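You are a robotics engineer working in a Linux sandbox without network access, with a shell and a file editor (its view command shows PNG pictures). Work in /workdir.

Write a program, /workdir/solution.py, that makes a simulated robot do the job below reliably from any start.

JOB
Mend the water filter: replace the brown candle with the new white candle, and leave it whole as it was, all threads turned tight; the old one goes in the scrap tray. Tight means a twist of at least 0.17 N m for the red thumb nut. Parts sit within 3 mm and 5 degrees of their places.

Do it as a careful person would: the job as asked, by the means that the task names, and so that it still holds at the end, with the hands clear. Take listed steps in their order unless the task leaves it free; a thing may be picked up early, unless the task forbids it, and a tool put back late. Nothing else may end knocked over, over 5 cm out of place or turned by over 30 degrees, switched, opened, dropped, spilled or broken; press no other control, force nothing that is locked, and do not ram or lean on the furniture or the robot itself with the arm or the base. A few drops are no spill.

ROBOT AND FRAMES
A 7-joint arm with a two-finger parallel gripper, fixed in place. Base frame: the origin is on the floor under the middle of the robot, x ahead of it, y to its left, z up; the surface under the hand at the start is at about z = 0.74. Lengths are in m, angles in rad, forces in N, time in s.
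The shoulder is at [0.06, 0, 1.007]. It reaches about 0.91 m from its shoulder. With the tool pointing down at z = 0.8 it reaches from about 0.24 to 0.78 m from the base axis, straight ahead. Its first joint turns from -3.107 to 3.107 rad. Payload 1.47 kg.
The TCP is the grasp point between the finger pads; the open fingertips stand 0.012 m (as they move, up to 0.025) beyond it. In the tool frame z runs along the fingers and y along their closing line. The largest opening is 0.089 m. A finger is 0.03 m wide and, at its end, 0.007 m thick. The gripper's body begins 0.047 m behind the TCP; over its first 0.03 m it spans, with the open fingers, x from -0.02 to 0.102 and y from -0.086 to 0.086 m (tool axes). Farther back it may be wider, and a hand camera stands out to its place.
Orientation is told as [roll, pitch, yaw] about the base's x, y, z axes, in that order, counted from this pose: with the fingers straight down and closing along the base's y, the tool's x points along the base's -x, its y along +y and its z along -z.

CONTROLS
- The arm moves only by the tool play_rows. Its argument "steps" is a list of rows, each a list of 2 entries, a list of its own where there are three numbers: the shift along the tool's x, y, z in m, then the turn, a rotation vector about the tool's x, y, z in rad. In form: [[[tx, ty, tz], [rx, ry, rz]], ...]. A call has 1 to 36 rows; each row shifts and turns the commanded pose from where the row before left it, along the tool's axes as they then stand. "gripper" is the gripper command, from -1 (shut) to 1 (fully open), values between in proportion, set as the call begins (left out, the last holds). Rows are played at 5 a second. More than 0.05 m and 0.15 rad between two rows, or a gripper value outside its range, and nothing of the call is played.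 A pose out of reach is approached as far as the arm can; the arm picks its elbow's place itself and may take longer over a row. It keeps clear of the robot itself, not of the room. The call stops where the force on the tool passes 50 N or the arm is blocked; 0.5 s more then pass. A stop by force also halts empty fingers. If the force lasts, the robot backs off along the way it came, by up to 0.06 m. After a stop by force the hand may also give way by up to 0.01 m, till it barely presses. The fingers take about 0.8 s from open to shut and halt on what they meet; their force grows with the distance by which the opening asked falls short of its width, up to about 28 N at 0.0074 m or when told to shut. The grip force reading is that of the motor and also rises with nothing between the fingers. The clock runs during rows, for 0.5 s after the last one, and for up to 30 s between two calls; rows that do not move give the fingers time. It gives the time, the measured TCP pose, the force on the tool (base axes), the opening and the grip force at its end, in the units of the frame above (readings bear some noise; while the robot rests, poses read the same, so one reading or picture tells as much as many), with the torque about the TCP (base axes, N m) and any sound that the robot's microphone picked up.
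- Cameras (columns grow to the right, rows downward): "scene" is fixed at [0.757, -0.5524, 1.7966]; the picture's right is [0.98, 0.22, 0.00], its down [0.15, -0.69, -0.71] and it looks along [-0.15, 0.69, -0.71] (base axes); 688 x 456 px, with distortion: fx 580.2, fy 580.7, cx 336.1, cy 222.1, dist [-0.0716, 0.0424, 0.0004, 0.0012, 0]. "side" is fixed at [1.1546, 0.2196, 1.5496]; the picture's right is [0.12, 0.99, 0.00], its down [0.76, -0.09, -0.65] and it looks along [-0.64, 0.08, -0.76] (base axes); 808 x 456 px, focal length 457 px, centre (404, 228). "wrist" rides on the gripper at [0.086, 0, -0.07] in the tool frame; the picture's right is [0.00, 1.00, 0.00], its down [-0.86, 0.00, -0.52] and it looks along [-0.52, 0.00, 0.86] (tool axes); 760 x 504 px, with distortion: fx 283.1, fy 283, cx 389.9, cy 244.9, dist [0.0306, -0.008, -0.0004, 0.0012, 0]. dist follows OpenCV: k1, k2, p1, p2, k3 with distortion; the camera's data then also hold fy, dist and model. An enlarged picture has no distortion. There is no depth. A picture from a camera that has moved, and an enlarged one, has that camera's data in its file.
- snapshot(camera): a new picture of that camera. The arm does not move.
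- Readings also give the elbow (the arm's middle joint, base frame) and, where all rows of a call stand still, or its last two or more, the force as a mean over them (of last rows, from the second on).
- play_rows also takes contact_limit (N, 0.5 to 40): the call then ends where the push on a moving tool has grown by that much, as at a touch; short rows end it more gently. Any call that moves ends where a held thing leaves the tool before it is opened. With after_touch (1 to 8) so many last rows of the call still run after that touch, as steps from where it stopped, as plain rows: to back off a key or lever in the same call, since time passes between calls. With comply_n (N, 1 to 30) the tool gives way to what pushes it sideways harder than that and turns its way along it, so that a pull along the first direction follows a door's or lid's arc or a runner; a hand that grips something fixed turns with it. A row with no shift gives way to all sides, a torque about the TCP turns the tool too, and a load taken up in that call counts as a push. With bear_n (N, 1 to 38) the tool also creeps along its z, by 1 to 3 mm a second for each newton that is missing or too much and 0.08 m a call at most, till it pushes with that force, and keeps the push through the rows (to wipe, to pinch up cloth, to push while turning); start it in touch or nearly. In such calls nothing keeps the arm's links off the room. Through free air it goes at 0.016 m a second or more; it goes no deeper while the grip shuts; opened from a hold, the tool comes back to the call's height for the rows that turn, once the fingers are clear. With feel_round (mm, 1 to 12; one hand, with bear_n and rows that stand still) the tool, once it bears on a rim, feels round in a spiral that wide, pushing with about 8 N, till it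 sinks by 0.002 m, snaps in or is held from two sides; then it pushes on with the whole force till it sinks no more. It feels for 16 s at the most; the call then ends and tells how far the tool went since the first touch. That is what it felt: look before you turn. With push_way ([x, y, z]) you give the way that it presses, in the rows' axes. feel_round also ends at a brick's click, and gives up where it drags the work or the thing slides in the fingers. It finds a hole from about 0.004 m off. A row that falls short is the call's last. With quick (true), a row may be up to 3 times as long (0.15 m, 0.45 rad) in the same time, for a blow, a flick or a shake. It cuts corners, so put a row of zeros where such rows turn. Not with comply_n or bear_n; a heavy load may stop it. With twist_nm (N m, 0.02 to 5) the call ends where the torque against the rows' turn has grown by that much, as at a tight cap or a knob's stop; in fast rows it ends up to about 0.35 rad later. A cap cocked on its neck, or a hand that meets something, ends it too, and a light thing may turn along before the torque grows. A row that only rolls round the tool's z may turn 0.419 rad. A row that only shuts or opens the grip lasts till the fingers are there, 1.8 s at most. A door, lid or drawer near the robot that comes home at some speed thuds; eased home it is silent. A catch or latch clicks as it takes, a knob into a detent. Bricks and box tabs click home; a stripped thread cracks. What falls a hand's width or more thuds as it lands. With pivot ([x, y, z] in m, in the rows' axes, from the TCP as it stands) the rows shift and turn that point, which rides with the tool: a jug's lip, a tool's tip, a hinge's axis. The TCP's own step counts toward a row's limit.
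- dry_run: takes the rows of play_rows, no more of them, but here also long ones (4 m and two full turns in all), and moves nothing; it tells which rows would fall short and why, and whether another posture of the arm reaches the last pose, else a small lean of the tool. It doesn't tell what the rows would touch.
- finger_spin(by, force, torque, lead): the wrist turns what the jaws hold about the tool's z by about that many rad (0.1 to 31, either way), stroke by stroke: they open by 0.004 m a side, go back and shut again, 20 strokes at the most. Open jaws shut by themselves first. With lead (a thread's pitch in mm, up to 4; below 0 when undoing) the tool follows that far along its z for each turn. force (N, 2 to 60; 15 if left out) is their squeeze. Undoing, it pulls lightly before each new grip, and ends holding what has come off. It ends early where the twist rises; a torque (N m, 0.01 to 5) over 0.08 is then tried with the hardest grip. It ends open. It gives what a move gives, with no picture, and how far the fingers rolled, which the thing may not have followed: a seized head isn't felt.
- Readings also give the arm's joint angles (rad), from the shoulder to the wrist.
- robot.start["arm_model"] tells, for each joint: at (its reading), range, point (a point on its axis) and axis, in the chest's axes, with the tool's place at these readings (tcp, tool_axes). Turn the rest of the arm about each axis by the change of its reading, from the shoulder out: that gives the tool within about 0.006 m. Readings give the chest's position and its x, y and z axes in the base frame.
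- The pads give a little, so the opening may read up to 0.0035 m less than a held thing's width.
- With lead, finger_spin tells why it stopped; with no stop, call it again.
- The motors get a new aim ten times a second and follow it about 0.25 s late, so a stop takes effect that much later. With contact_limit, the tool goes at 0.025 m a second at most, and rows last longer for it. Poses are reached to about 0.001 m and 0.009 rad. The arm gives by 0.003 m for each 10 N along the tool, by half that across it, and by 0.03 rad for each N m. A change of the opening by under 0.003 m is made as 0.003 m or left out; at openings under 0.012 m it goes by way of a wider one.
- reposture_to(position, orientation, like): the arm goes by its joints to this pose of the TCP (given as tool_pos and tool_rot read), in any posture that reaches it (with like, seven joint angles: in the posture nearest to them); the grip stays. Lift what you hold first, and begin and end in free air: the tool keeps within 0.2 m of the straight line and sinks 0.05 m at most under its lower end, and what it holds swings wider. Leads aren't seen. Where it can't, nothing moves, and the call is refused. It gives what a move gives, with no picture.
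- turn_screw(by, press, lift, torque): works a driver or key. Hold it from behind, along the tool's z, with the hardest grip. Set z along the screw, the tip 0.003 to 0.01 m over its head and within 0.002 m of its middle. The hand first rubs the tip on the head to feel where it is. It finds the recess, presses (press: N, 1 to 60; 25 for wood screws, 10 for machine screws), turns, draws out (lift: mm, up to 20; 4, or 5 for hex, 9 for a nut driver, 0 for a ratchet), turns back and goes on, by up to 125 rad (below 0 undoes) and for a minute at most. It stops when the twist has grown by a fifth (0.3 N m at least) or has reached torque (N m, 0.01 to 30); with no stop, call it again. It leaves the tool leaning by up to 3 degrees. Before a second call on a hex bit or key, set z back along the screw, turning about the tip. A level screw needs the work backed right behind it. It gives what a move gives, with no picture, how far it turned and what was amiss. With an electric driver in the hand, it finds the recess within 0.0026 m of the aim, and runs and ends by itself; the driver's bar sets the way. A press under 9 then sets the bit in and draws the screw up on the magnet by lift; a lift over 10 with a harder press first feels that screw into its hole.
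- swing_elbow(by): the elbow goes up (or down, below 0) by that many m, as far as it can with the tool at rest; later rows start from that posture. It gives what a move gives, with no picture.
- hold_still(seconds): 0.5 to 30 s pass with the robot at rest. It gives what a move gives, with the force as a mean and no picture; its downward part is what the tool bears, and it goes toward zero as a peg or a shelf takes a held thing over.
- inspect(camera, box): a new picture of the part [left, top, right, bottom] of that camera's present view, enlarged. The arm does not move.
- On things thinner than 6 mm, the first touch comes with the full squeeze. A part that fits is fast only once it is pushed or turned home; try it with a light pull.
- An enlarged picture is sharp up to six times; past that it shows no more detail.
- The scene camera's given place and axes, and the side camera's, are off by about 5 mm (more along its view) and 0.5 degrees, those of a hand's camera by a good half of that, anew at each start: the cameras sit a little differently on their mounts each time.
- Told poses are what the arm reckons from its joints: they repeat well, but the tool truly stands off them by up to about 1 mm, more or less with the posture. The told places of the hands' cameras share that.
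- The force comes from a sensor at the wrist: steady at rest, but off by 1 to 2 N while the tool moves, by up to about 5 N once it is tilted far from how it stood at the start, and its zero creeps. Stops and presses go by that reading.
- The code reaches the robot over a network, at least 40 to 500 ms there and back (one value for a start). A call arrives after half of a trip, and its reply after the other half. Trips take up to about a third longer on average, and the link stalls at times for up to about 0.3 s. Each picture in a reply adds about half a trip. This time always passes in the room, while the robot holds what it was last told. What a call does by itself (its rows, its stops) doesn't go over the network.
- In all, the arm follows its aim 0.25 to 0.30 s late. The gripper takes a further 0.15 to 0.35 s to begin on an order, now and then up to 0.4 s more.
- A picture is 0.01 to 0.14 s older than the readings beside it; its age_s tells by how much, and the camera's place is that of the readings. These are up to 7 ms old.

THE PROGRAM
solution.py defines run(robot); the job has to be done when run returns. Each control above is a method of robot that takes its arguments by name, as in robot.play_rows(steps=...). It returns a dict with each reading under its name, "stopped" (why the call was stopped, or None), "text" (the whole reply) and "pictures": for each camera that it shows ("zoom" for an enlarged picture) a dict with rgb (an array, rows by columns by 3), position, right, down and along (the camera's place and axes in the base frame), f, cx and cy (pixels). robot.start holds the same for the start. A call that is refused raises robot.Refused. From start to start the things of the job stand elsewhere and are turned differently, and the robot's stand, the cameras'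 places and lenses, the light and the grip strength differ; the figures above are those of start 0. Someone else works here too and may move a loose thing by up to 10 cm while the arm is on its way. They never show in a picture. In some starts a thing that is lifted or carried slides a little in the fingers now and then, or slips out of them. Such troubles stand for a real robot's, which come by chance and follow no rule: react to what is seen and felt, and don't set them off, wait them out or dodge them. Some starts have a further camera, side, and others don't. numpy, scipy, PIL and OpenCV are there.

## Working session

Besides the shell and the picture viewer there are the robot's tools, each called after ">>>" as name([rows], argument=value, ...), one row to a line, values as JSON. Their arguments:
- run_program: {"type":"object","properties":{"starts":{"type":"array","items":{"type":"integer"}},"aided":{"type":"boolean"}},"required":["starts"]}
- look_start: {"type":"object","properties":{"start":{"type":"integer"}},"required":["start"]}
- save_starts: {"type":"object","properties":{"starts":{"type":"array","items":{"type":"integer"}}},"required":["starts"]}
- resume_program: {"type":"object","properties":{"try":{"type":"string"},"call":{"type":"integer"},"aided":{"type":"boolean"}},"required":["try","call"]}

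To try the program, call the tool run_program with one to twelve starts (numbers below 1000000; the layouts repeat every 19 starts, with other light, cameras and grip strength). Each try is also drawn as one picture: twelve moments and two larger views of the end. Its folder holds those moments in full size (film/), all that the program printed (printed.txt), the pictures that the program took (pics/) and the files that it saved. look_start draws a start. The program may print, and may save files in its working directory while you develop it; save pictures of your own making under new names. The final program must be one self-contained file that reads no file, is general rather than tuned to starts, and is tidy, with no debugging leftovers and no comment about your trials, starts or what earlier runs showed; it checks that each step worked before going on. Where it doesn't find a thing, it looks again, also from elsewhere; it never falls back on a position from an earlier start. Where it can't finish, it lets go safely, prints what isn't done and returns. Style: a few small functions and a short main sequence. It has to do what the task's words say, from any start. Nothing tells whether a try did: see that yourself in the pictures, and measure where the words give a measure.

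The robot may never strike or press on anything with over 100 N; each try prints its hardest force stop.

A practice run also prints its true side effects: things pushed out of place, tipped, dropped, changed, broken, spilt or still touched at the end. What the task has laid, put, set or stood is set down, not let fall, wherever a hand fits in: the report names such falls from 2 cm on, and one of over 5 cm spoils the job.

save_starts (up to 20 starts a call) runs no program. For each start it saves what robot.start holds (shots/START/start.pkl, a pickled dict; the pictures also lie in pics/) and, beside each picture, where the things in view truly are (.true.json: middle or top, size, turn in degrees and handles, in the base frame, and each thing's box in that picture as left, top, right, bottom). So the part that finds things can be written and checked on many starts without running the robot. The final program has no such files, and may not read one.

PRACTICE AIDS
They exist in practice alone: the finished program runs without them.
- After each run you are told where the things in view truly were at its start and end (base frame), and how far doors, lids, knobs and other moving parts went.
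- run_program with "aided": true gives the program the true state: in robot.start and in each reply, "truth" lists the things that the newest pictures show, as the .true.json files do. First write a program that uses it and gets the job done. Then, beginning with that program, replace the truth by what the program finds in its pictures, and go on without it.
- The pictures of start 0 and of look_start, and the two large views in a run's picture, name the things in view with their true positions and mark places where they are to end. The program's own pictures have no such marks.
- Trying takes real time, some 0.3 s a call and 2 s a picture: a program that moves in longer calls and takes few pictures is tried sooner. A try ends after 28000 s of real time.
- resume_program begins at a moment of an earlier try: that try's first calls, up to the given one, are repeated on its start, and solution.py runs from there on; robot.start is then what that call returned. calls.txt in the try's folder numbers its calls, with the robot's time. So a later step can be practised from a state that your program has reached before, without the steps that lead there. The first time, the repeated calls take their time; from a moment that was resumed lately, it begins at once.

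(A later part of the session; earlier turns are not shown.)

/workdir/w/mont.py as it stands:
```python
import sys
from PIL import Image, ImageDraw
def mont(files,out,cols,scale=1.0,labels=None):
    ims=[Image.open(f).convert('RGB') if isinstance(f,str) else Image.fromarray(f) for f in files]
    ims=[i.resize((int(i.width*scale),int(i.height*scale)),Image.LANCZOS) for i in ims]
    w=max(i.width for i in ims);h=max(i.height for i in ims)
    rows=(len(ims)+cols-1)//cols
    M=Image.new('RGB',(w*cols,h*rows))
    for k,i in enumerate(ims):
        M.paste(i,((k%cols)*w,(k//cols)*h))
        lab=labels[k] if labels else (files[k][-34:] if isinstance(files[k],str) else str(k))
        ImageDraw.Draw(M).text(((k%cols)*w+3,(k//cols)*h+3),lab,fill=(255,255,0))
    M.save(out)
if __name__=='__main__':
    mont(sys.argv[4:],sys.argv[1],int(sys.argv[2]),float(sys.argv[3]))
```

```bash
cd /workdir && cat src/c_arm.py && cat src/d_bench.py
```

```text
# ---------------------------------------------------------------- arm

TOOL_AXES = np.array([-1, 1, -1])
STILL = [[0, 0, 0], [0, 0, 0]]


def mid_yaw(xyz):
    """The hand's yaw at the middle of the wrist's range; its camera then points away from the robot."""
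    return heading(np.asarray(xyz) - SHOULDER) - np.pi


def angles(pose):
    """Yaw, pitch and roll of a pose of the hand, the yaw counted within the wrist's range."""
    roll, pitch, yaw = Rotation.from_matrix(pose[:3, :3]).as_euler('xyz')
    return np.array([mid_yaw(pose[:3, 3]) + wrap(yaw - mid_yaw(pose[:3, 3])), pitch, roll])


def wrist_turn(pose):
    return abs(angles(pose)[0] - mid_yaw(pose[:3, 3]))


def overreach(pose):
    """By how much the wrist would have to stand farther from the shoulder than it can."""
    wrist = apply(pose, (0, 0, 0.247)) - SHOULDER
    return max(0.0, np.hypot(norm(wrist[:2]) - 0.076, wrist[2]) - 0.64)


def within_reach(pose):
    inward = (SHOULDER - pose[:3, 3]) * [1, 1, 0]
    while overreach(pose) and (SHOULDER - pose[:3, 3]) @ inward > 0:
        pose = moved(pose, 0.004 * inward / norm(inward))
    return pose


class Arm:
    """Moves the hand. Its poses are those of the TCP, with z up the hand and the camera at -x."""

    def __init__(self, robot):
        self.robot, self.reading, self.width = robot, robot.start, None

    @property
    def pose(self):
        return frame(self.reading['tool_pos'], *self.reading['tool_rot'][::-1])

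    def play(self, rows, **options):
        """Play rows; true if all were played."""
        for k in range(0, len(rows), 36):
            self.reading = self.robot.play_rows(steps=rows[k:k + 36], **options)
            if self.width and self.reading['opening'] < self.width / 2:
                raise Mishap('it slipped out of the fingers')
            if self.reading['stopped']:
                return False
        return True

    def rows_to(self, goal, pace=0.04, turn=0.14):
        start = self.pose
        first, shift, swing = angles(start), goal[:3, 3] - start[:3, 3], angles(goal) - angles(start)
        count = int(max(norm(shift) / pace, norm(swing) / turn)) + 1
        path = [frame(start[:3, 3] + shift * s, *(first + swing * s)) for s in np.linspace(0, 1, count + 1)]
        steps = [inv(a) @ b for a, b in zip(path, path[1:])]
        return [[(TOOL_AXES * step[:3, 3]).tolist(),
                 (TOOL_AXES * Rotation.from_matrix(step[:3, :3]).as_rotvec()).tolist()] for step in steps]

    def can_reach(self, goal):
        return 'would fall short' not in self.robot.dry_run(steps=self.rows_to(goal, 0.1, 0.3))

    def go(self, goal, pace=0.04, exact=False):
        """Move through free air."""
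        for _ in range(3 if exact else 1):
            error = inv(goal) @ self.pose
            if norm(error[:3, 3]) < 0.0003 and norm(error[:3, :3] - np.eye(3)) < 0.004:
                return
            if not self.play(self.rows_to(goal, pace) + [STILL]):
                raise Mishap(f'the arm was stopped: {self.reading["stopped"]}')

    def touch(self, goal, pace=0.005, force=4):
        """Move gently; true if something was met on the way."""
        return not self.play(self.rows_to(goal, pace), contact_limit=force)

    def spin(self, angle, rise=0.0, pace=0.41, **options):
        """Turn about the hand's axis, anticlockwise from above; true if nothing stopped it."""
        count = int(abs(angle) / pace) + 1
        return self.play([[[0, 0, -rise / count], [0, 0, -angle / count]]] * count, **options)

    def open(self, width=0.089):
        self.width = None
        self.play([STILL], gripper=float(min(2 * width / 0.089 - 1, 1)))

    def shut(self, width):
        """Grip a thing of this width."""
        self.play([STILL], gripper=-1)
        if abs(self.reading['opening'] - width) > 0.005:
            raise Mishap('the fingers did not close on it')
        self.width = width

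    def unwind(self, goal):
        """Go to the pose with the elbow up and the wrist within its range."""
        yaw, out = angles(goal)[0], mid_yaw(goal[:3, 3]) + np.pi
        self.reading = self.robot.reposture_to(position=goal[:3, 3].tolist(), orientation=[0, 0, float(wrap(yaw))],
                                               like=[float(out), 0, 0, 1.8, 0, 1.4, float(out - yaw - np.pi)])


# ---------------------------------------------------------------- what stands where

CELL = 0.004
GRID = np.dstack(np.meshgrid(np.arange(-0.1, 1.1, CELL), np.arange(-0.8, 0.9, CELL), [TABLE]))
UNSEEN, BARE, TALL, OTHER = range(4)


def cells(points):
    """The column and row of the table's grid under each point."""
    index = np.round((np.atleast_2d(points)[:, :2] - GRID[0, 0, :2]) / CELL).astype(np.int32)
    return np.clip(index, 0, np.int32(GRID.shape[1::-1]) - 1)


def under(grid, points):
    return grid[tuple(cells(points).T[::-1])]


def inset(mask):
    """How far inside the mask each cell lies, in m."""
    return cv2.distanceTransform(np.uint8(mask), cv2.DIST_L2, 5) * CELL


class Bench:
    """The poses of the things as last seen, and a map of the rest of the table."""

    def __init__(self):
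        self.poses = {}
        self.ground = np.full(GRID.shape[:2], UNSEEN, np.uint8)

    def seat(self, name):
        return self.poses['base'] @ PARTS[name].seat

    def over(self, name, point, half):
        """Whether the point lies within a rectangle round the middle of a thing."""
        return name in self.poses and (abs(apply(inv(self.poses[name]), point)[:2]) < half).all()

    def middle(self, name, pose=None):
        return apply(self.poses[name] if pose is None else pose, middle(SHAPES[name]))

    def above_seat(self, name):
        """How far straight above its place on the base a part stands; inf if it is elsewhere."""
        offset = inv(self.seat(name)) @ self.poses[name]
        return offset[2, 3] if norm(offset[:2, 3]) < 0.003 and tilt(offset) < 0.09 else np.inf

    def riders(self, name):
        """The parts that move with a thing."""
        return [part for part in PARTS if name == 'base' and part in self.poses and self.above_seat(part) < 0.012]

    def solids(self, name):
        """A thing's solids, with those of its riders, in its own frame."""
        return SHAPES[name] + [solid.at(inv(self.poses[name]) @ self.poses[part], 'candle' not in part)
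                               for part in self.riders(name) for solid in SHAPES[part]]

    def others(self, name=None):
        """All solids but those of this thing and its riders, each with its pose."""
        own = [name, *self.riders(name)]
        return [(solid, pose) for other, pose in self.poses.items() if other not in own for solid in SHAPES[other]]

    def put(self, name, pose):
        for part in self.riders(name):
            self.poses[part] = pose @ inv(self.poses[name]) @ self.poses[part]
        self.poses[name] = pose

    def chart(self, view):
        """Note which of the table near the camera is bare, and where pale things stand up from it."""
        near = norm(GRID[..., :2] - view.camera[:2, 3], axis=2) < 0.42
        near[near] = view.shows(GRID[near], self.others())
        pixels = view.project(GRID[near])[0].round().astype(int).T[::-1]
        bare = cv2.blur(view.maps['table'], (5, 5))[tuple(pixels)] > 0.5
        self.ground[near] = np.where(bare, BARE, np.where(view.rgb[..., 0][tuple(pixels)] > 80, TALL, OTHER))

    def heights(self, but=None):
        """The height of the known things over the table's grid."""
        heights = np.full(GRID.shape[:2], TABLE, np.float32)
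        placed = [apply(pose, solid.points) for solid, pose in self.others(but)]
        for points in sorted(placed, key=lambda points: points[:, 2].max()):
            cv2.fillConvexPoly(heights, cv2.convexHull(cells(points)), float(points[:, 2].max()))
        return heights

    def crowding(self, name, opening):
        """A function that tells how badly the hand, at a pose, crowds things other than this one."""
        share = np.linspace(0, 1, 11)[:, None]
        hand = np.concatenate([a + share * (b - a) for solid in hand_shape(opening)
                               for a, b in combinations(solid.points, 2)])
        known = self.heights(name)
        layers = [(10, known), (2, cv2.dilate(known, np.ones((3, 3)))), (0.5, cv2.dilate(known, np.ones((9, 9)))),
                  (1, TABLE + np.minimum(3 * inset(self.ground == TALL), 0.3))]

        def cost(pose):
            points = apply(pose, hand)
            return sum(weight * max(0, (under(layer, points) - points[:, 2]).max()) for weight, layer in layers)
        return cost

    def room(self, but=None):
        """How far each cell is from the nearest thing or edge."""
        return inset((cv2.medianBlur(self.ground, 5) == BARE) & (self.heights(but) < TABLE + 0.001))

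    def free_spots(self, name):
        """Bare spots of the table with room for a part, those nearest to the filter first."""
        out = norm(GRID[..., :2] - SHOULDER[:2], axis=2)
        good = (self.room(name) > PARTS[name].room) & (out > 0.32) & (out < 0.62)
        spots = GRID[::5, ::5][good[::5, ::5]]
        return sorted(spots, key=lambda spot: norm(spot - self.poses['base'][:3, 3]))[:40]

    def guesses(self, name, view, turns):
        """For each patch of one of a thing's colours: resting poses that would explain it."""
        solids, others = self.solids(name), self.others(name)
        likely = (inset(self.ground == TALL) < 0.04) & (inset(self.ground != BARE) < 0.09) | (name == 'base')
        keys = [solid for solid in traced(solids) if solid.colour != 'brass' or name == 'base']
        for solid, floor in product(keys, (TABLE, TABLE + PLATE) if name in PARTS else (TABLE,)):
            size = np.prod(np.sort(np.ptp(solid.points, axis=0))[1:])
            rests = [moved(turn, (floor - apply(turn, corners(solids))[:, 2].min()) * UP) for turn in turns]
            centres = [apply(rest, middle([solid])) for rest in rests]
            for pixel, area in view.blobs(solid.colour):
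                point = view.at_height(pixel, centres[0][2])
                if (0.08 < area * view.project(point)[1][0] ** 2 / size < 2.5
                        and 0.2 < norm(point - SHOULDER) < 0.95 and under(likely, point)[0]
                        and (floor == TABLE or self.over('base', point, (0.08, 0.06)))
                        and view.shows([point], others, solid.colour)[0]):
                    yield [moved(rest, view.at_height(pixel, centre[2]) - centre)
                           for rest, centre in zip(rests, centres)]

    def locate(self, name, views, near=None):
        """Search pictures for a thing, standing or fallen; gives the best score and pose."""
        solids, yaws = self.solids(name), np.arange(24) * np.pi / 12
        turns = [frame(yaw=yaw) for yaw in (yaws[:1] if name in PARTS and name != 'housing' else yaws)]
        if name in PARTS:
            turns += [frame(yaw=yaw, roll=np.pi / 2) for yaw in yaws[::2]] + [frame(roll=np.pi)] * (name in NUTS)
        guesses = []
        for view in views:
            for group in self.guesses(name, view, turns):
                if near is None:
                    guesses += sorted(group, key=lambda pose: -view.cover(solids, pose))[:3]
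                else:
                    guesses += [pose for pose in group if norm(self.middle(name, pose) - near) < 0.06]
        slack = FREE if name in PARTS and near is not None else FLAT
        return best_fit(views, solids, guesses, slack, self.others(name))
```

```bash
cd /workdir && cat src/e_job.py
```

```text
# ---------------------------------------------------------------- looking and travelling

HIGH = 1.06                     # above all that stands on the table
CRUISE = TABLE + FILTER_TOP + 0.017


class Scout:
    """Carries the hand about and keeps the bench up to date."""

    def __init__(self, robot):
        self.robot, self.arm, self.bench = robot, Arm(robot), Bench()
        self.lens = View(robot.start['pictures']['wrist'], (1, 1, 1))
        self.perch = inv(self.arm.pose) @ self.lens.camera
        self.gains, self.mount = None, np.eye(4)
        self.held, self.grip = None, None

    def hang(self):
        """How far the hand, with what it holds, can reach below the TCP."""
        load = apply(self.grip, corners(SHAPES[self.held])) if self.held else np.zeros((1, 3))
        return max(0.03, norm(load, axis=1).max())

    def travel(self, goal, level=CRUISE):
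        """Go up, across and down to the goal, clear of the filter."""
        def above(pose):
            return within_reach(moved(pose, max(0, level + self.hang() - pose[2, 3]) * UP))
        for pose in (above(self.arm.pose), above(goal), goal):
            if norm(pose - self.arm.pose) > 0.003:
                self.arm.go(pose, 0.03 if self.held else 0.04)

    def home_yaw(self, point):
        """The yaw at which the fingers close across the filter's bar."""
        yaw = heading(self.bench.poses['base'][:, 0])
        return yaw if wrist_turn(frame(point, yaw)) < 2.8 else yaw + np.pi

    def hover(self, point, yaw=None, level=CRUISE):
        yaw = self.home_yaw(point) if yaw is None else yaw
        yaw = mid_yaw(point) + np.clip(wrap(yaw - mid_yaw(point)), -2.8, 2.8)
        self.travel(within_reach(frame((*point[:2], level + self.hang()), yaw)), level)

    def picture(self, points=None, load=True):
        """A view from the wrist camera, enlarged round the points if there are any."""
        hand = self.arm.pose
        if points is None:
            picture = self.robot.snapshot(camera='wrist')['pictures']['wrist']
        else:
            size = self.lens.size
            pixels = np.clip(self.lens.project(points, hand @ self.perch @ self.mount)[0], 0, size)
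            half = size / 2 * np.clip((np.ptp(pixels, axis=0) / size).max() + 0.12, 0.2, 0.99)
            centre = np.clip((pixels.min(0) + pixels.max(0)) / 2, half, size - 1 - half)
            box = [int(edge) for edge in (*(centre - half), *(centre + half))]
            picture = self.robot.inspect(camera='wrist', box=box)['pictures']['zoom']
        if self.gains is None:
            self.gains = grey_gains(picture['rgb'])
        ahead = [(solid, hand) for solid in hand_shape(self.arm.reading['opening'])[:3]]
        if self.held and load:
            ahead += [(solid, hand @ self.grip) for solid in SHAPES[self.held]]
        return View(picture, self.gains, self.mount, ahead)

    def close_up(self, name, pose):
        return self.picture(apply(pose, corners(traced(self.bench.solids(name)))))

    def overviews(self, point):
        """Views from high up: round the point, then round the filter, then over the whole table."""
        base = self.bench.poses['base']
        places = [point] + [apply(base, (x, -0.1, 0)) for x in (-0.2, 0.2)] * bool(base[2, 3] > 0)
        places += [SHOULDER + 0.45 * np.array([np.cos(a), np.sin(a), 0]) for a in (0.5, -0.3, 1.2)]
        for place, flip in product(places, (0, np.pi)):
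            self.hover(place, self.home_yaw(place) + flip, HIGH)
            view = self.picture()
            self.bench.chart(view)
            yield view

    def glance(self, name):
        """Look from where the hand is whether a thing is still about where it was, and note its pose."""
        bench, pose = self.bench, self.bench.poses[name]
        on_base = name in bench.riders('base')
        slack = (0.0003, 0.0003, 0.005, 0, 0, 0.005) if on_base else FLAT
        score, pose, _ = fit([self.close_up(name, pose)], bench.solids(name), pose, slack, bench.others(name))
        if score > 0.5:
            bench.put(name, pose)
        return score > 0.5

    def search(self, name, point):
        """Find a thing that is not where it was: from high up, then close by from two sides."""
        for view in self.overviews(point):
            score, pose = self.bench.locate(name, [view])
            if score > 0.3:
                near, views = self.bench.middle(name, pose), []
                for turn in (-1, 1):
                    self.hover(near, mid_yaw(near) + turn)
                    views.append(self.close_up(name, pose))
                score, pose = self.bench.locate(name, views, near)
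                if score > 0.5:
                    return self.bench.put(name, pose)
        raise Stuck(f'the {name} is nowhere to be seen')

    def find(self, name):
        """Make sure where a thing is."""
        if name in self.bench.riders('base'):
            self.find('base')
        elif name in self.bench.poses:
            self.hover(self.bench.middle(name))
        if name not in self.bench.poses or not self.glance(name):
            self.search(name, self.bench.middle(name) if name in self.bench.poses else self.arm.pose[:3, 3])

    def calibrate(self, pose):
        """Look at the filter from four sides, which tells both its pose and how the camera is mounted."""
        views = []
        for turn in (2.3, 0.8, -0.8, -2.3):
            self.hover(pose[:3, 3], mid_yaw(pose[:3, 3]) + turn)
            views.append(self.close_up('base', pose))
        score, pose, mount = fit(views, self.bench.solids('base'), pose, (0.01, 0.01, 0.0005, 0, 0, 0.1),
                                 mount_slack=(0.003,) * 3 + (0.006,) * 3)
        if score > 0.6:
            self.mount = mount
            self.bench.put('base', pose)
        return score > 0.6

    def survey(self):
        """Find the filter, the new candle and the tray, and chart the table round them."""
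        bench = self.bench
        bench.poses = {'base': frame(-UP)}
        bench.poses.update({name: bench.seat(name) for name in PARTS if name != 'white candle'})
        scene = self.robot.start['pictures']['scene']
        score, pose = bench.locate('base', [View(scene, grey_gains(scene['rgb']))])
        if score > 0.3:
            bench.put('base', pose)
        point = apply(pose, (0, -0.08, 0)) if score > 0.3 else self.arm.pose[:3, 3]
        self.arm.unwind(within_reach(frame((*point[:2], HIGH + 0.03), self.home_yaw(point))))
        for view in self.overviews(point):
            score, pose = bench.locate('base', [view])
            if score > 0.55 and self.calibrate(pose):
                break
        else:
            raise Stuck('the filter is nowhere to be seen')
        views = list(islice(self.overviews(apply(bench.poses['base'], (0, -0.08, 0))), 2))
        for name in ('tray', 'white candle'):
            score, pose = max((bench.locate(name, [view]) for view in views), key=lambda result: result[0])
            if score > 0.3:
                bench.put(name, pose)
            self.find(name)


# ---------------------------------------------------------------- handling the parts

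YAWS = np.arange(24) * np.pi / 12
STANDOFF = 0.055
SWING = 2.6                     # half a stroke of the wrist
TIGHT = 0.24                    # N m
PROBES = [(0, 0), (0.0015, 0), (-0.0015, 0), (0, 0.0015), (0, -0.0015), (0.003, 0), (-0.003, 0)]


def backed(pose, distance):
    return moved(pose, distance * pose[:3, 2])


def lowest(pose, solids):
    return apply(pose, corners(solids))[:, 2].min()


class Fitter(Scout):
    """Takes the parts off and puts them on."""

    def __init__(self, robot):
        super().__init__(robot)
        self.tight = set()

    def choose(self, name, options):
        """Of (penalty, hand pose) pairs, the reachable pose with the least penalty and crowding."""
        crowding = self.bench.crowding(name, PARTS[name].width + 0.02)
        ranked = [(penalty + crowding(pose) + 0.001 * abs(wrap(angles(pose)[0] - self.home_yaw(pose[:3, 3]))), pose)
                  for penalty, pose in options if wrist_turn(pose) < 2.85 and not overreach(moved(pose, 0.04 * UP))]
        for _, pose in sorted(ranked, key=lambda option: option[0])[:40]:
            if self.arm.can_reach(pose):
                return pose
        raise Stuck(f'the arm does not reach where the {name} is or has to go')

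    def grasp(self, name, yaw, pitch=0.0):
        """The hand's pose that holds a part, with the fingertips clear of what it rests on."""
        part, pose = PARTS[name], self.bench.poses[name]
        hand = backed(frame(apply(pose, part.hold[int(tilt(pose) > 0.7)] * UP), yaw, pitch), part.depth)
        sunk = lowest(pose, part.solids) + 0.0005 - lowest(hand, hand_shape(part.width))
        return backed(hand, max(sunk, 0) / np.cos(pitch))

    def grasps(self, name):
        """Ways to take a part. A fallen one is taken leaning toward its top, to be tipped upright."""
        pose = self.bench.poses[name]
        lean = -0.35 if name in NUTS else -0.5
        if tilt(pose) > 2.5:
            ways = [(0, yaw, lean) for yaw in YAWS]
        elif tilt(pose) > 0.3:
            yaw = heading(-pose[:3, 2])
            ways = [(0, yaw, lean * min(tilt(pose), 1)), (0.02, yaw, 0), (0.03, yaw + np.pi, 0)]
        else:
            yaws = heading(pose[:3, 0]) + YAWS[::12] if name == 'housing' else self.home_yaw(pose[:3, 3]) + YAWS
            ways = [(0.1 * pitch, yaw, pitch) for yaw in yaws for pitch in (0, 0.25)]
        return [(penalty, self.grasp(name, yaw, pitch)) for penalty, yaw, pitch in ways]

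    def reach_for(self, name, yaw, pitch):
        """Bring the open fingers round a part, after a last look at it."""
        self.arm.open(PARTS[name].width + 0.02)
        self.travel(within_reach(backed(self.grasp(name, yaw, pitch), STANDOFF)))
        before = self.bench.poses[name]
        if not self.glance(name) or norm(self.bench.poses[name][:3, 3] - before[:3, 3]) > 0.015:
            raise Mishap('it is no longer where it was')
        goal = self.grasp(name, yaw, pitch)
        self.arm.go(within_reach(backed(goal, STANDOFF - 0.005)), exact=True)
        if self.arm.touch(goal):
            raise Mishap('the fingers met something on their way')
        self.arm.go(goal, exact=True)

    def regrips(self, name, way):
        """Grip a nut again and again, with the wrist wound back to turn it off (way 1) or on (-1)."""
        arm, yaw = self.arm, mid_yaw(self.bench.seat(name)[:3, 3]) - way * SWING
        self.reach_for(name, yaw, 0)
        for _ in range(16):
            arm.shut(PARTS[name].width)
            yield
            arm.open(PARTS[name].width + 0.01)
            arm.spin(yaw - angles(arm.pose)[0])
            arm.go(self.grasp(name, yaw))
        raise Mishap('it turns without coming to an end')

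    def stroke(self, name, way, **limit):
        """Turn the gripped nut through the wrist's range, following its thread; true if it ran freely."""
        height = self.bench.above_seat(name)
        rise = np.clip(height + way * 2 * SWING * LEAD, 0, THREAD) - height
        self.bench.poses[name] = moved(self.bench.seat(name), (height + rise) * UP)
        return self.arm.spin(way * 2 * SWING, rise, **limit)

    def unscrew(self, name):
        """Turn a nut till a light pull lifts it off its stud; gives the hand's pose before that pull."""
        for _ in self.regrips(name, 1):
            self.stroke(name, 1)
            if self.bench.above_seat(name) > THREAD - 0.0002:
                hand = self.arm.pose
                if not self.arm.touch(moved(hand, 0.012 * UP), 0.002, 5):
                    return hand
                self.arm.go(hand)

    def twist_home(self, zero):
        """Turn the gripped nut on in small steps; true once it holds the twist that makes it tight."""
        for _ in range(30):
            self.arm.spin(-0.05)
            if self.arm.reading['wrist_torque'][2] - zero > TIGHT:
                return True
        return False

    def screw_down(self, name):
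        running, zero = True, self.arm.reading['wrist_torque'][2]
        for _ in self.regrips(name, -1):
            if running:
                running = self.stroke(name, -1, twist_nm=0.1)
            elif self.twist_home(zero):
                break
            else:
                running = True
        self.arm.open(PARTS[name].width + 0.02)
        self.arm.go(backed(self.arm.pose, STANDOFF), 0.02)
        self.tight.add(name)

    def pick(self, name):
        bench, arm = self.bench, self.arm
        if name in NUTS and name in bench.riders('base'):
            hand = self.unscrew(name)
        else:
            self.reach_for(name, *angles(self.choose(name, self.grasps(name)))[:2])
            arm.shut(PARTS[name].width)
            hand = arm.pose
        self.held, self.grip = name, inv(hand) @ bench.poses.pop(name)
        self.grip[1, 3] -= apply(self.grip, PARTS[name].hold[0] * UP)[1]
        arm.go(within_reach(moved(hand, max(CRUISE + self.hang() - hand[2, 3], 0.02) * UP)), 0.012)

    def check_grip(self):
        """See how the held part sits in the fingers now."""
        hand, solids = self.arm.pose, SHAPES[self.held]
        view = self.picture(apply(hand @ self.grip, corners(solids)), load=False)
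        guesses = [hand @ frame(-drop * UP, pitch=swing) @ self.grip for drop in (0, 0.012) for swing in (0, -0.25, 0.25)]
        score, pose = best_fit([view], solids, guesses, (0.002, 0.0003, 0.005, 0.005, 0.1, 0.03),
                               self.bench.others(), hand)
        if score > 0.35:
            self.grip = inv(hand) @ pose

    def righting(self):
        """The hand's pitch that stands the held part up or, if that is too much, lays it level."""
        needed = wrap(-np.arctan2(self.grip[0, 2], self.grip[2, 2]))
        pitch = next(angle for angle in wrap(needed + np.array([0, -1, 1, 2]) * np.pi / 2) if -0.5 < angle < 1.3)
        return min(pitch, 1.08)

    def release(self):
        name, self.held = self.held, None
        self.bench.poses[name] = self.arm.pose @ self.grip
        self.arm.open(PARTS[name].width + 0.02)
        self.arm.go(within_reach(backed(self.arm.pose, STANDOFF)), 0.02)

    def set_down(self, spots, pitches):
        """Lower the held part by touch on the best of the spots, and let go."""
        name, options = self.held, []
        fingers = hand_shape(PARTS[name].width)
        for yaw, pitch in product(self.home_yaw(spots[0]) + YAWS[::2], pitches):
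            turn = frame(yaw=yaw, pitch=pitch)
            foot = apply(turn @ self.grip, middle(SHAPES[name]))
            foot[2] = min(lowest(turn @ self.grip, SHAPES[name]), lowest(turn, fingers) + 0.001)
            options += [(0.2 * norm(spot - spots[0]) + 0.2 * abs(pitch - pitches[0]), moved(turn, spot - foot))
                        for spot in spots]
        goal = self.choose(name, options)
        self.travel(moved(goal, 0.035 * UP))
        self.arm.touch(moved(goal, 0.008 * UP))
        self.arm.touch(moved(goal, -min(0.005, lowest(goal, fingers) - spots[0][2]) * UP), 0.002, 3)
        if self.arm.pose[2, 3] > goal[2, 3] + 0.012:
            raise Mishap('it met something above the place where it was to stand')
        self.release()

    def park(self):
        """Set the held part on a bare spot of the table, as upright as the hand can turn it."""
        for _ in range(3):
            spots = self.bench.free_spots(self.held)
            self.hover(spots[0] if spots else apply(self.bench.poses['base'], (-0.25, -0.1, 0)))
            self.bench.chart(self.picture())
            if spots and under(self.bench.room(), spots[0])[0] > PARTS[self.held].room - 0.01:
                self.check_grip()
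                return self.set_down(self.bench.free_spots(self.held) or spots, [self.righting()])
        raise Stuck('there is no bare spot on the table')

    def scrap(self):
        self.find('tray')
        self.check_grip()
        spot = self.bench.poses['tray'][:3, 3] + 0.004 * UP
        inward = (SHOULDER - spot) * [1, 1, 0] / norm((SHOULDER - spot)[:2])
        level = min(wrap(-np.arctan2(self.grip[0, 2], self.grip[2, 2]) + np.arange(4) * np.pi / 2), key=abs)
        self.set_down([spot, spot + 0.012 * inward], level + np.arange(8) * 0.09)

    def seating(self):
        """The hand's pose that puts the held part in its place on the base."""
        seat, pitch = self.bench.seat(self.held), self.righting()
        yaw = self.home_yaw(seat[:3, 3])
        if self.held == 'housing':
            yaw -= wrap(heading((frame(pitch=pitch) @ self.grip)[:3, 0]), np.pi)
        turn = frame(yaw=yaw, pitch=pitch)
        return moved(turn, seat[:3, 3] - (turn @ self.grip)[:3, 3])

    def mount_part(self):
        """Lower the held part on its peg or studs, feeling about a little where it lands on them."""
        name, arm = self.held, self.arm
        entry, rest = PARTS[name].entry, THREAD * (name in NUTS)
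        self.find('base')
        for probe in PROBES:
            self.check_grip()
            if tilt(self.grip) > 0.25:
                break
            goal = self.seating() @ frame((*probe, 0))
            arm.go(moved(goal, (arm.pose[2, 3] - goal[2, 3]) * UP), exact=True)
            if arm.touch(moved(goal, (entry + 0.006) * UP)):
                break
            arm.go(moved(goal, (entry + 0.006) * UP), exact=True)
            arm.touch(moved(goal, (rest - 0.004) * UP), 0.002)
            if arm.pose[2, 3] < goal[2, 3] + rest + 0.0035:
                self.release()
                self.bench.poses[name] = moved(self.bench.seat(name), rest * UP)
                return
            arm.go(moved(arm.pose, (goal[2, 3] + entry + 0.008 - arm.pose[2, 3]) * UP), 0.01)
        self.park()

    def back_off(self):
        """After a mishap: leave whatever the fingers are at, and note a part that got away."""
        if self.held and self.arm.reading['opening'] < PARTS[self.held].width / 2:
            name, self.held = self.held, None
            below, seat = frame((*self.arm.pose[:2, 3], TABLE), angles(self.arm.pose)[0]), self.bench.seat(name)
            back = norm((below - seat)[:2, 3]) < 0.01
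            self.bench.poses[name] = moved(seat, THREAD * (name in NUTS) * UP) if back else below
        if not self.held:
            self.arm.open(max(self.arm.reading['opening'] + 0.012, 0.04))
        self.arm.go(within_reach(moved(self.arm.pose, max(CRUISE + self.hang() - self.arm.pose[2, 3], 0.01) * UP)), 0.012)

    def until(self, name, done, action):
        """Look at a part and act on it, again and again, till it is seen to be done."""
        for _ in range(10):
            try:
                if not self.held:
                    self.find(name)
                    if done():
                        return
                action()
            except Mishap as mishap:
                print(f'The {name}: {mishap}. Trying again.')
                self.back_off()
        raise Stuck(f'the {name} would not go to its place')

    def bring(self, name, done, deliver):
        def action():
            if not self.held:
                self.pick(name)
            deliver()
        self.until(name, done, action)

    def set_aside(self, name):
        def stands_clear():
            pose = self.bench.poses[name]
            return tilt(pose) < 0.2 and not self.bench.over('base', pose[:3, 3], (0.11, 0.09))
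        self.bring(name, stands_clear, self.park)

    def throw_out(self, name):
        def in_tray():
            point = self.bench.middle(name)
            return self.bench.over('tray', point, (0.04, 0.045)) and point[2] < TABLE + 0.05
        self.bring(name, in_tray, self.scrap)

    def put_on(self, name):
        def on_its_seat():
            return self.bench.above_seat(name) < 0.003 + THREAD * (name in NUTS)
        self.bring(name, on_its_seat, lambda: self.park() if tilt(self.grip) > 0.25 else self.mount_part())

    def tighten(self, name):
        self.until(name, lambda: name in self.tight and self.bench.above_seat(name) < 0.0015,
                   partial(self.screw_down, name))

    def finish(self):
        """Take the hand away, and look over the filter once more."""
        self.find('base')
        self.hover(apply(self.bench.poses['base'], (0, -0.12, 0)), level=HIGH)

    def give_up(self):
        """Set down what is held, and take the hand away."""
        try:
            if self.held:
                self.park()
            self.back_off()
        except (Mishap, Stuck, self.robot.Refused):
            self.arm.touch(moved(self.arm.pose, (TABLE - self.arm.pose[2, 3]) * UP)) if self.held else None
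            self.arm.open()


def run(robot):
    fitter = Fitter(robot)
    steps = [('find the parts', fitter.survey),
             *((f'take off the {name}', partial(fitter.set_aside, name)) for name in (*NUTS, 'housing')),
             ('put the brown candle in the tray', partial(fitter.throw_out, 'brown candle')),
             *((f'put on the {name}', partial(fitter.put_on, name)) for name in ('white candle', 'housing', *NUTS)),
             *((f'tighten the {name}', partial(fitter.tighten, name)) for name in NUTS),
             ('check the filter', fitter.finish)]
    for k, (title, step) in enumerate(steps):
        try:
            step()
        except (Mishap, Stuck, robot.Refused) as trouble:
            print(f'Stopped: {trouble}. Not done: {", ".join(title for title, _ in steps[k:])}.')
            return fitter.give_up()
    print('The filter is mended.')
```

```bash
cd /workdir && cat src/z_debug.py; cat w/build.sh; cat w/dev.py; ls w runs
```

```text
# ================= DEBUG
import time as _time, functools as _ft
from PIL import Image as _Image
_S = {'job': None, 'n': 0, 'depth': 0, 'truth': {}}
def _clock(): return _S['job'].arm.reading['clock'] if _S['job'] else 0
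def _log(*a): print('%6.1f' % _clock(), ' ' * _S['depth'], *a)
def _p(pose): return None if pose is None else '(%.4f %.4f %.4f y%.2f t%.2f)' % (*pose[:3, 3], heading(pose[:3, 0]), tilt(pose))
def _draw(v, solids, pose, others=()):
    im = np.clip(v.rgb, 0, 255).astype(np.uint8).copy()
    for pts, n, goal, found in v.matches(solids, pose, others, 0.0015):
        for (u, w), f in zip(v.project(apply(pose, pts))[0], found):
            cv2.circle(im, (int(round(u)), int(round(w))), 1, (0, 255, 0) if f else (255, 0, 255), -1)
    return im
def _save(tag, views, solids, pose, others=()):
    _S['n'] += 1
    _Image.fromarray(np.hstack([_draw(v, solids, pose, others) for v in views])).save('d%03d_%s.jpg' % (_S['n'], tag.replace(' ', '_')), quality=80)
    return 'd%03d' % _S['n']
def _name(solids):
    return '+'.join(s.colour for s in solids[:2]) + ('+%d' % len(solids) if len(solids) > 3 else '')
_fit, _best = fit, best_fit
def fit(views, solids, pose, slack, others=(), axes=np.eye(4), mount_slack=(0,) * 6, reaches=FINE):
    r = _fit(views, solids, pose, slack, others, axes, mount_slack, reaches)
    if reaches is FINE:
        _log('fit', _name(solids), '%.2f' % r[0], _p(r[1]), 'd', ((r[1] - pose)[:3, 3] * 1000).round(1), _save(_name(solids), views[:2], solids, r[1], others),
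             *(['mount', (r[2][:3, 3] * 1000).round(1)] if mount_slack[0] else []))
    return r
def best_fit(views, solids, guesses, slack, others=(), axes=np.eye(4)):
    t = _time.process_time(); r = _best(views, solids, guesses, slack, others, axes)
    _log('best', _name(solids), len(guesses), '%.1fs %.2f' % (_time.process_time() - t, r[0]), _p(None if r[1] is None else inv(axes) @ r[1]), _save(_name(solids), views, solids, r[1], others) if r[1] is not None else '')
    return r
def _trace(cls, name):
    f = getattr(cls, name)
    def g(self, *a, **k):
        _log(name, *[x for x in a if isinstance(x, str)], _p(self.grip) if name in ('release', 'park', 'mount_part', 'scrap') else ''); _S['depth'] += 1
        try: return f(self, *a, **k)
        finally: _S['depth'] -= 1
    setattr(cls, name, g)
for _n in 'survey search set_aside throw_out put_on tighten pick park scrap mount_part release back_off finish give_up'.split(): _trace(Fitter, _n)
_init = Fitter.__init__
class _Spy:
    def __init__(s, r): s._r = r
    def __getattr__(s, k):
        f = getattr(s._r, k)
        if k not in ('snapshot', 'inspect'): return f
        def g(**a):
            r = f(**a); _S['truth'] = r.get('truth') or []; return r
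        return g
def _i(self, robot): _init(self, _Spy(robot)); _S['job'] = self
def _true(name, pose):
    key = {'left nut': 'red thumb nut', 'right nut': 'red thumb nut', 'housing': 'filter housing', 'base': 'filter base', 'tray': 'scrap tray'}.get(name, name)
    c = apply(pose, (0, 0, corners(SHAPES[name])[:, 2].max() / 2))
    if name == 'base': c = apply(pose, (0, -0.0085, 0.074))
    T = sorted((t for t in _S['truth'] if t['name'] == key), key=lambda t: norm(np.array(t.get('centre', t.get('top'))) - c))
    if T: _log('   true', name, ((c - T[0].get('centre', T[0].get('top'))) * 1000).round(1), 'tilt', T[0].get('tilt'), round(np.degrees(tilt(pose))))
_put = Bench.put
def _pu(self, name, pose): _put(self, name, pose); _true(name, pose)
Bench.put = _pu
_cg = Fitter.check_grip
def _c(self): _cg(self); _true(self.held, self.arm.pose @ self.grip)
Fitter.check_grip = _c
Fitter.__init__ = _i
_play = Arm.play
def _pl(self, rows, **o):
    try: return _play(self, rows, **o)
    finally:
        r = self.reading
        if r['stopped'] or 'contact_limit' in o or 'twist_nm' in o or abs(rows[0][1][2]) > 0.04 and self.width and not any(rows[0][0][:2]):
            _log('.', len(rows), *o.values(), r['tool_pos'], 'j7', r['joint angles'][-1], 'F', r['contact_force'], 'T', r['wrist_torque'][2], 'o', r['opening'], r['gripper_force'], (r['stopped'] or '')[:50])
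Arm.play = _pl
#!/bin/bash
cd /workdir; cat src/[a-y]_*.py > solution.py
for f in "$@"; do cat src/$f.py >> solution.py; done
python3 -c "import ast;ast.parse(open('solution.py').read())" && wc -l solution.py
import sys, json, glob, numpy as np, cv2, time
from PIL import Image
sys.path.insert(0,'/workdir/w')
from mont import mont
for _f in sorted(glob.glob('/workdir/src/[a-y]_*.py')): exec(compile(open(_f).read(),_f,'exec'))
def load(f):
    f=f.replace('.png','')
    p=json.load(open(f+'.json')); p={k:(np.array(v) if isinstance(v,list) else v) for k,v in p.items()}; p['rgb']=np.array(Image.open(f+'.png').convert('RGB')); return p
def autogain(p):
    a=p['rgb'].reshape(-1,3).astype(float)+1
    m=(a.min(1)>100)&(a.max(1)/a.min(1)<1.4); l=np.log(a[m,0]/a[m,2]); t=np.percentile(l,25); k=abs(l-t)<0.03
    c=np.median(a[m][k],0); return c[1]/c
CAM=np.eye(4); CAM[:3,:3]=np.array([[0,1,0],[-0.8565,0,-0.5161],[-0.5161,0,0.8565]]).T; CAM[:3,3]=[0.086,0,-0.07]
def toolof(v): return v.camera@inv(CAM)
def truth(s):
    T={}
    for c in ('wrist','side','scene'):
        try: L=json.load(open(f'/workdir/shots/{s}/pics/000_{c}.true.json'))['things']
        except Exception: continue
        for t in L: T[t['name']]=t
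    return T
def draw(v,items,up=1,others=()):
    im=np.clip(v.rgb,0,255).astype(np.uint8).copy()
    if up!=1: im=cv2.resize(im,None,fx=up,fy=up,interpolation=cv2.INTER_CUBIC)
    for s,pose in list(items)+v.hand:
        pts,n=v.outline(s,pose,120); P=apply(pose,pts)
        seen=v.shows(P,[(a,b) for a,b in list(items)+list(others) if not (a is s and b is pose)],s.colour) if (s,id(pose)) not in [(a,id(b)) for a,b in v.hand] else np.ones(len(P),bool)
        for (u,w),k in zip((v.project(P)[0]+0.5)*up-0.5,seen):
            if k and 0<=u<im.shape[1]-1 and 0<=w<im.shape[0]-1: im[int(round(w)),int(round(u))]=(0,255,0) if s.colour in v.maps else (255,0,255); im[int(round(w)),int(round(u))+1 if u<im.shape[1]-2 else 0]=(0,255,0) if s.colour in v.maps else (255,0,255)
    return im
def maps_img(v):
    m=v.maps; col={'red':(255,0,0),'brown':(170,90,0),'brass':(255,255,0),'blue':(0,80,255),'white':(255,255,255),'black':(0,120,0),'table':(90,90,90)}
    return np.clip(sum(m[k][...,None]*np.array(c) for k,c in col.items()),0,255).astype(np.uint8)
def pics(r,kind): return sorted(glob.glob(f'/workdir/runs/{r}/pics/*_{kind}.png'))
runs:
002_start7
003_start7
004_start7
005_start7
006_start7
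007_start7
008_start1
008_start14
008_start5
008_start9
009_start1
009_start14

w:
build.sh
dev.py
lib0.py
m.png
m1.png
m2.png
mont.py
ortho.py
stats.py
t1.py
t2.py
t3.py
t4.py
t5.py
t6.py
```

```bash
cd /workdir && ls runs/009_start14 | head -80; ls runs/009_start14/film; tail -40 runs/009_start14/printed.txt | cut -c1-200; tail -15 runs/009_start1/printed.txt | cut -c1-220; nproc; free -g
```

```text
calls.txt
d001_blue+brass+16.jpg
d002_blue+brass+16.jpg
d003_blue+brass+16.jpg
d004_black.jpg
d005_black.jpg
d006_black.jpg
d007_blue+white.jpg
d008_blue+white.jpg
d009_blue+white.jpg
d010_blue+brass+16.jpg
d011_red+brass.jpg
d012_red+brass.jpg
d013_red+brass.jpg
d014_red+brass.jpg
d015_blue+brass+13.jpg
d016_red+brass.jpg
d017_red+brass.jpg
d018_red+brass.jpg
d019_red+brass.jpg
d020_blue+brass+10.jpg
d021_blue+glass.jpg
d022_blue+glass.jpg
d023_blue+glass.jpg
d024_blue+glass.jpg
d025_blue+brass+8.jpg
d026_blue+brown.jpg
d027_blue+brown.jpg
d028_black.jpg
d029_blue+brown.jpg
d030_blue+brown.jpg
d031_blue+brown.jpg
d032_blue+brown.jpg
d033_blue+white.jpg
d034_blue+white.jpg
d035_blue+brass+6.jpg
d036_blue+white.jpg
d037_blue+brass+8.jpg
d038_blue+white.jpg
d039_blue+white.jpg
d040_blue+white.jpg
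d041_blue+white.jpg
d042_blue+white.jpg
d043_blue+white.jpg
d044_blue+white.jpg
d045_blue+white.jpg
d046_blue+white.jpg
d047_blue+white.jpg
d048_blue+white.jpg
d049_blue+white.jpg
d050_blue+white.jpg
d051_blue+white.jpg
d052_blue+white.jpg
d053_blue+white.jpg
d054_blue+white.jpg
d055_blue+white.jpg
film
film.png
pics
printed.txt
solution.py
00_0s.png
01_21s.png
02_63s.png
03_88s.png
04_115s.png
05_166s.png
06_214s.png
07_303s.png
08_377s.png
09_469s.png
10_651s.png
11_694s.png
 449.0      true white candle [0.3 0.7 0. ] tilt 0 0
 449.0   pick white candle 
 453.4    fit blue+white 0.79 (0.5535 0.4154 0.7400 y-0.01 t0.00) d [ 0.2 -0.3  0. ] d034
 453.4       true white candle [0.5 0.4 0. ] tilt 0 0
 460.4    . 11 4 [0.5531, 0.4159, 0.8154] j7 -1.335 F [0.4, -0.1, 0.1] T 0.0 o 0.0556 0.0 
 469.5   mount_part (-0.0005 0.0003 -0.0744 y0.97 t0.01)
 473.9    fit blue+brass+6 0.82 (0.6813 0.2646 0.7400 y-1.00 t0.00) d [-0.8  1.1  0. ] d035
 473.9       true base [-0.9  1.   0. ] tilt 0 0
 473.9    best blue+white 6 0.1s 0.58 (-0.0002 0.0006 -0.0748 y0.96 t0.01) d036
 473.9       true white candle [ 0.2  0.6 -0.8] tilt 1 0
 483.3    . 22 4 [0.6814, 0.2634, 0.8752] j7 -1.642 F [0.5, 0.2, -0.7] T -0.01 o 0.0355 28.2 
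 491.4    . 17 4 [0.6813, 0.2644, 0.8448] j7 -1.634 F [0.1, -0.1, 0.5] T 0.0 o 0.0355 27.8 stopped in row 17: the force on the tool changed b
 491.4    release (-0.0002 0.0006 -0.0748 y0.96 t0.01)
 498.2   fit blue+brass+8 0.85 (0.6821 0.2634 0.7400 y-0.98 t0.00) d [ 0.8 -1.2  0. ] d037
 498.2      true base [-0.  -0.3  0. ] tilt 0 0
 498.2   fit blue+white 0.00 (0.6821 0.2634 0.7700 y-0.98 t0.00) d [0. 0. 0.] d038
 498.2   search white candle 
 503.6    best blue+white 18 0.2s 0.55 (0.7290 0.4895 0.7583 y-1.79 t1.57) d039
 516.0    best blue+white 34 0.7s 0.35 (0.6983 0.4640 0.7939 y2.35 t1.46) d040
 525.3    best blue+white 15 0.2s 0.25 (0.6984 0.5062 0.7583 y2.57 t1.57) d041
 533.0    best blue+white 15 0.2s 0.26 (0.7200 0.4780 0.7583 y2.28 t1.57) d042
 540.7    best blue+white 18 0.2s 0.29 (0.2738 0.2102 0.7583 y2.36 t1.57) d043
 548.4    best blue+white 9 0.1s 0.50 (0.5647 0.1584 0.7583 y2.16 t1.57) d044
 560.1    best blue+white 26 0.6s 0.23 (0.6601 0.2376 0.7663 y-0.84 t1.77) d045
 569.4    best blue+white 15 0.2s 0.20 (0.8370 0.1623 0.7400 y-0.01 t0.00) d046
 577.2    best blue+white 24 0.2s 0.35 (0.7356 0.4826 0.7583 y2.97 t1.57) d047
 589.6    best blue+white 37 0.8s 0.19 (0.7039 0.4862 0.7513 y-0.92 t0.12) d048
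 598.8    best blue+white 42 0.4s 0.67 (0.2866 0.8561 0.7583 y0.09 t1.57) d049
 610.6    best blue+white 0 0.0s 0.00 None 
 619.4    best blue+white 9 0.1s 0.41 (0.2442 -0.0994 0.7583 y1.58 t1.57) d050
 633.3    best blue+white 26 0.6s 0.20 (0.1796 -0.0862 0.7289 y1.63 t1.85) d051
 640.9    best blue+white 21 0.2s 0.59 (0.5397 0.0514 0.7583 y-2.34 t1.57) d052
 651.0    best blue+white 0 0.0s 0.00 None 
 657.9    best blue+white 30 0.3s 0.53 (0.4872 0.3196 0.7583 y1.85 t1.57) d053
 670.7    best blue+white 0 0.0s 0.00 None 
 679.0    best blue+white 12 0.2s 0.32 (0.6334 0.5723 0.7583 y2.79 t1.57) d054
 689.7    best blue+white 16 0.4s 0.25 (0.6123 0.5640 0.8127 y2.23 t1.23) d055
Stopped: the white candle is nowhere to be seen. Not done: put on the white candle, put on the housing, put on the left nut, put on the right nut, tighten the left nut, tighten the right nut, check th
 689.7  give_up 
 689.7   back_off 
  File "solution.py", line 1082, in g
    try: return f(self, *a, **k)
                ~^^^^^^^^^^^^^^^
  File "solution.py", line 1027, in give_up
    self.arm.touch(moved(self.arm.pose, (TABLE - self.arm.pose[2, 3]) * UP)) if self.held else None
    ~~~~~~~~~~~~~~^^^^^^^^^^^^^^^^^^^^^^^^^^^^^^^^^^^^^^^^^^^^^^^^^^^^^^^^^^
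  File "solution.py", line 435, in touch
    return not self.play(self.rows_to(goal, pace), contact_limit=force)
               ~~~~~~~~~^^^^^^^^^^^^^^^^^^^^^^^^^^^^^^^^^^^^^^^^^^^^^^^
  File "solution.py", line 1111, in _pl
    try: return _play(self, rows, **o)
                ~~~~~^^^^^^^^^^^^^^^^^
  File "solution.py", line 407, in play
    raise Mishap('it slipped out of the fingers')
<run_path>.Mishap: it slipped out of the fingers
2
               total        used        free      shared  buff/cache   available
Mem:               3           0           3           0           0           3
Swap:              0           0           0
```

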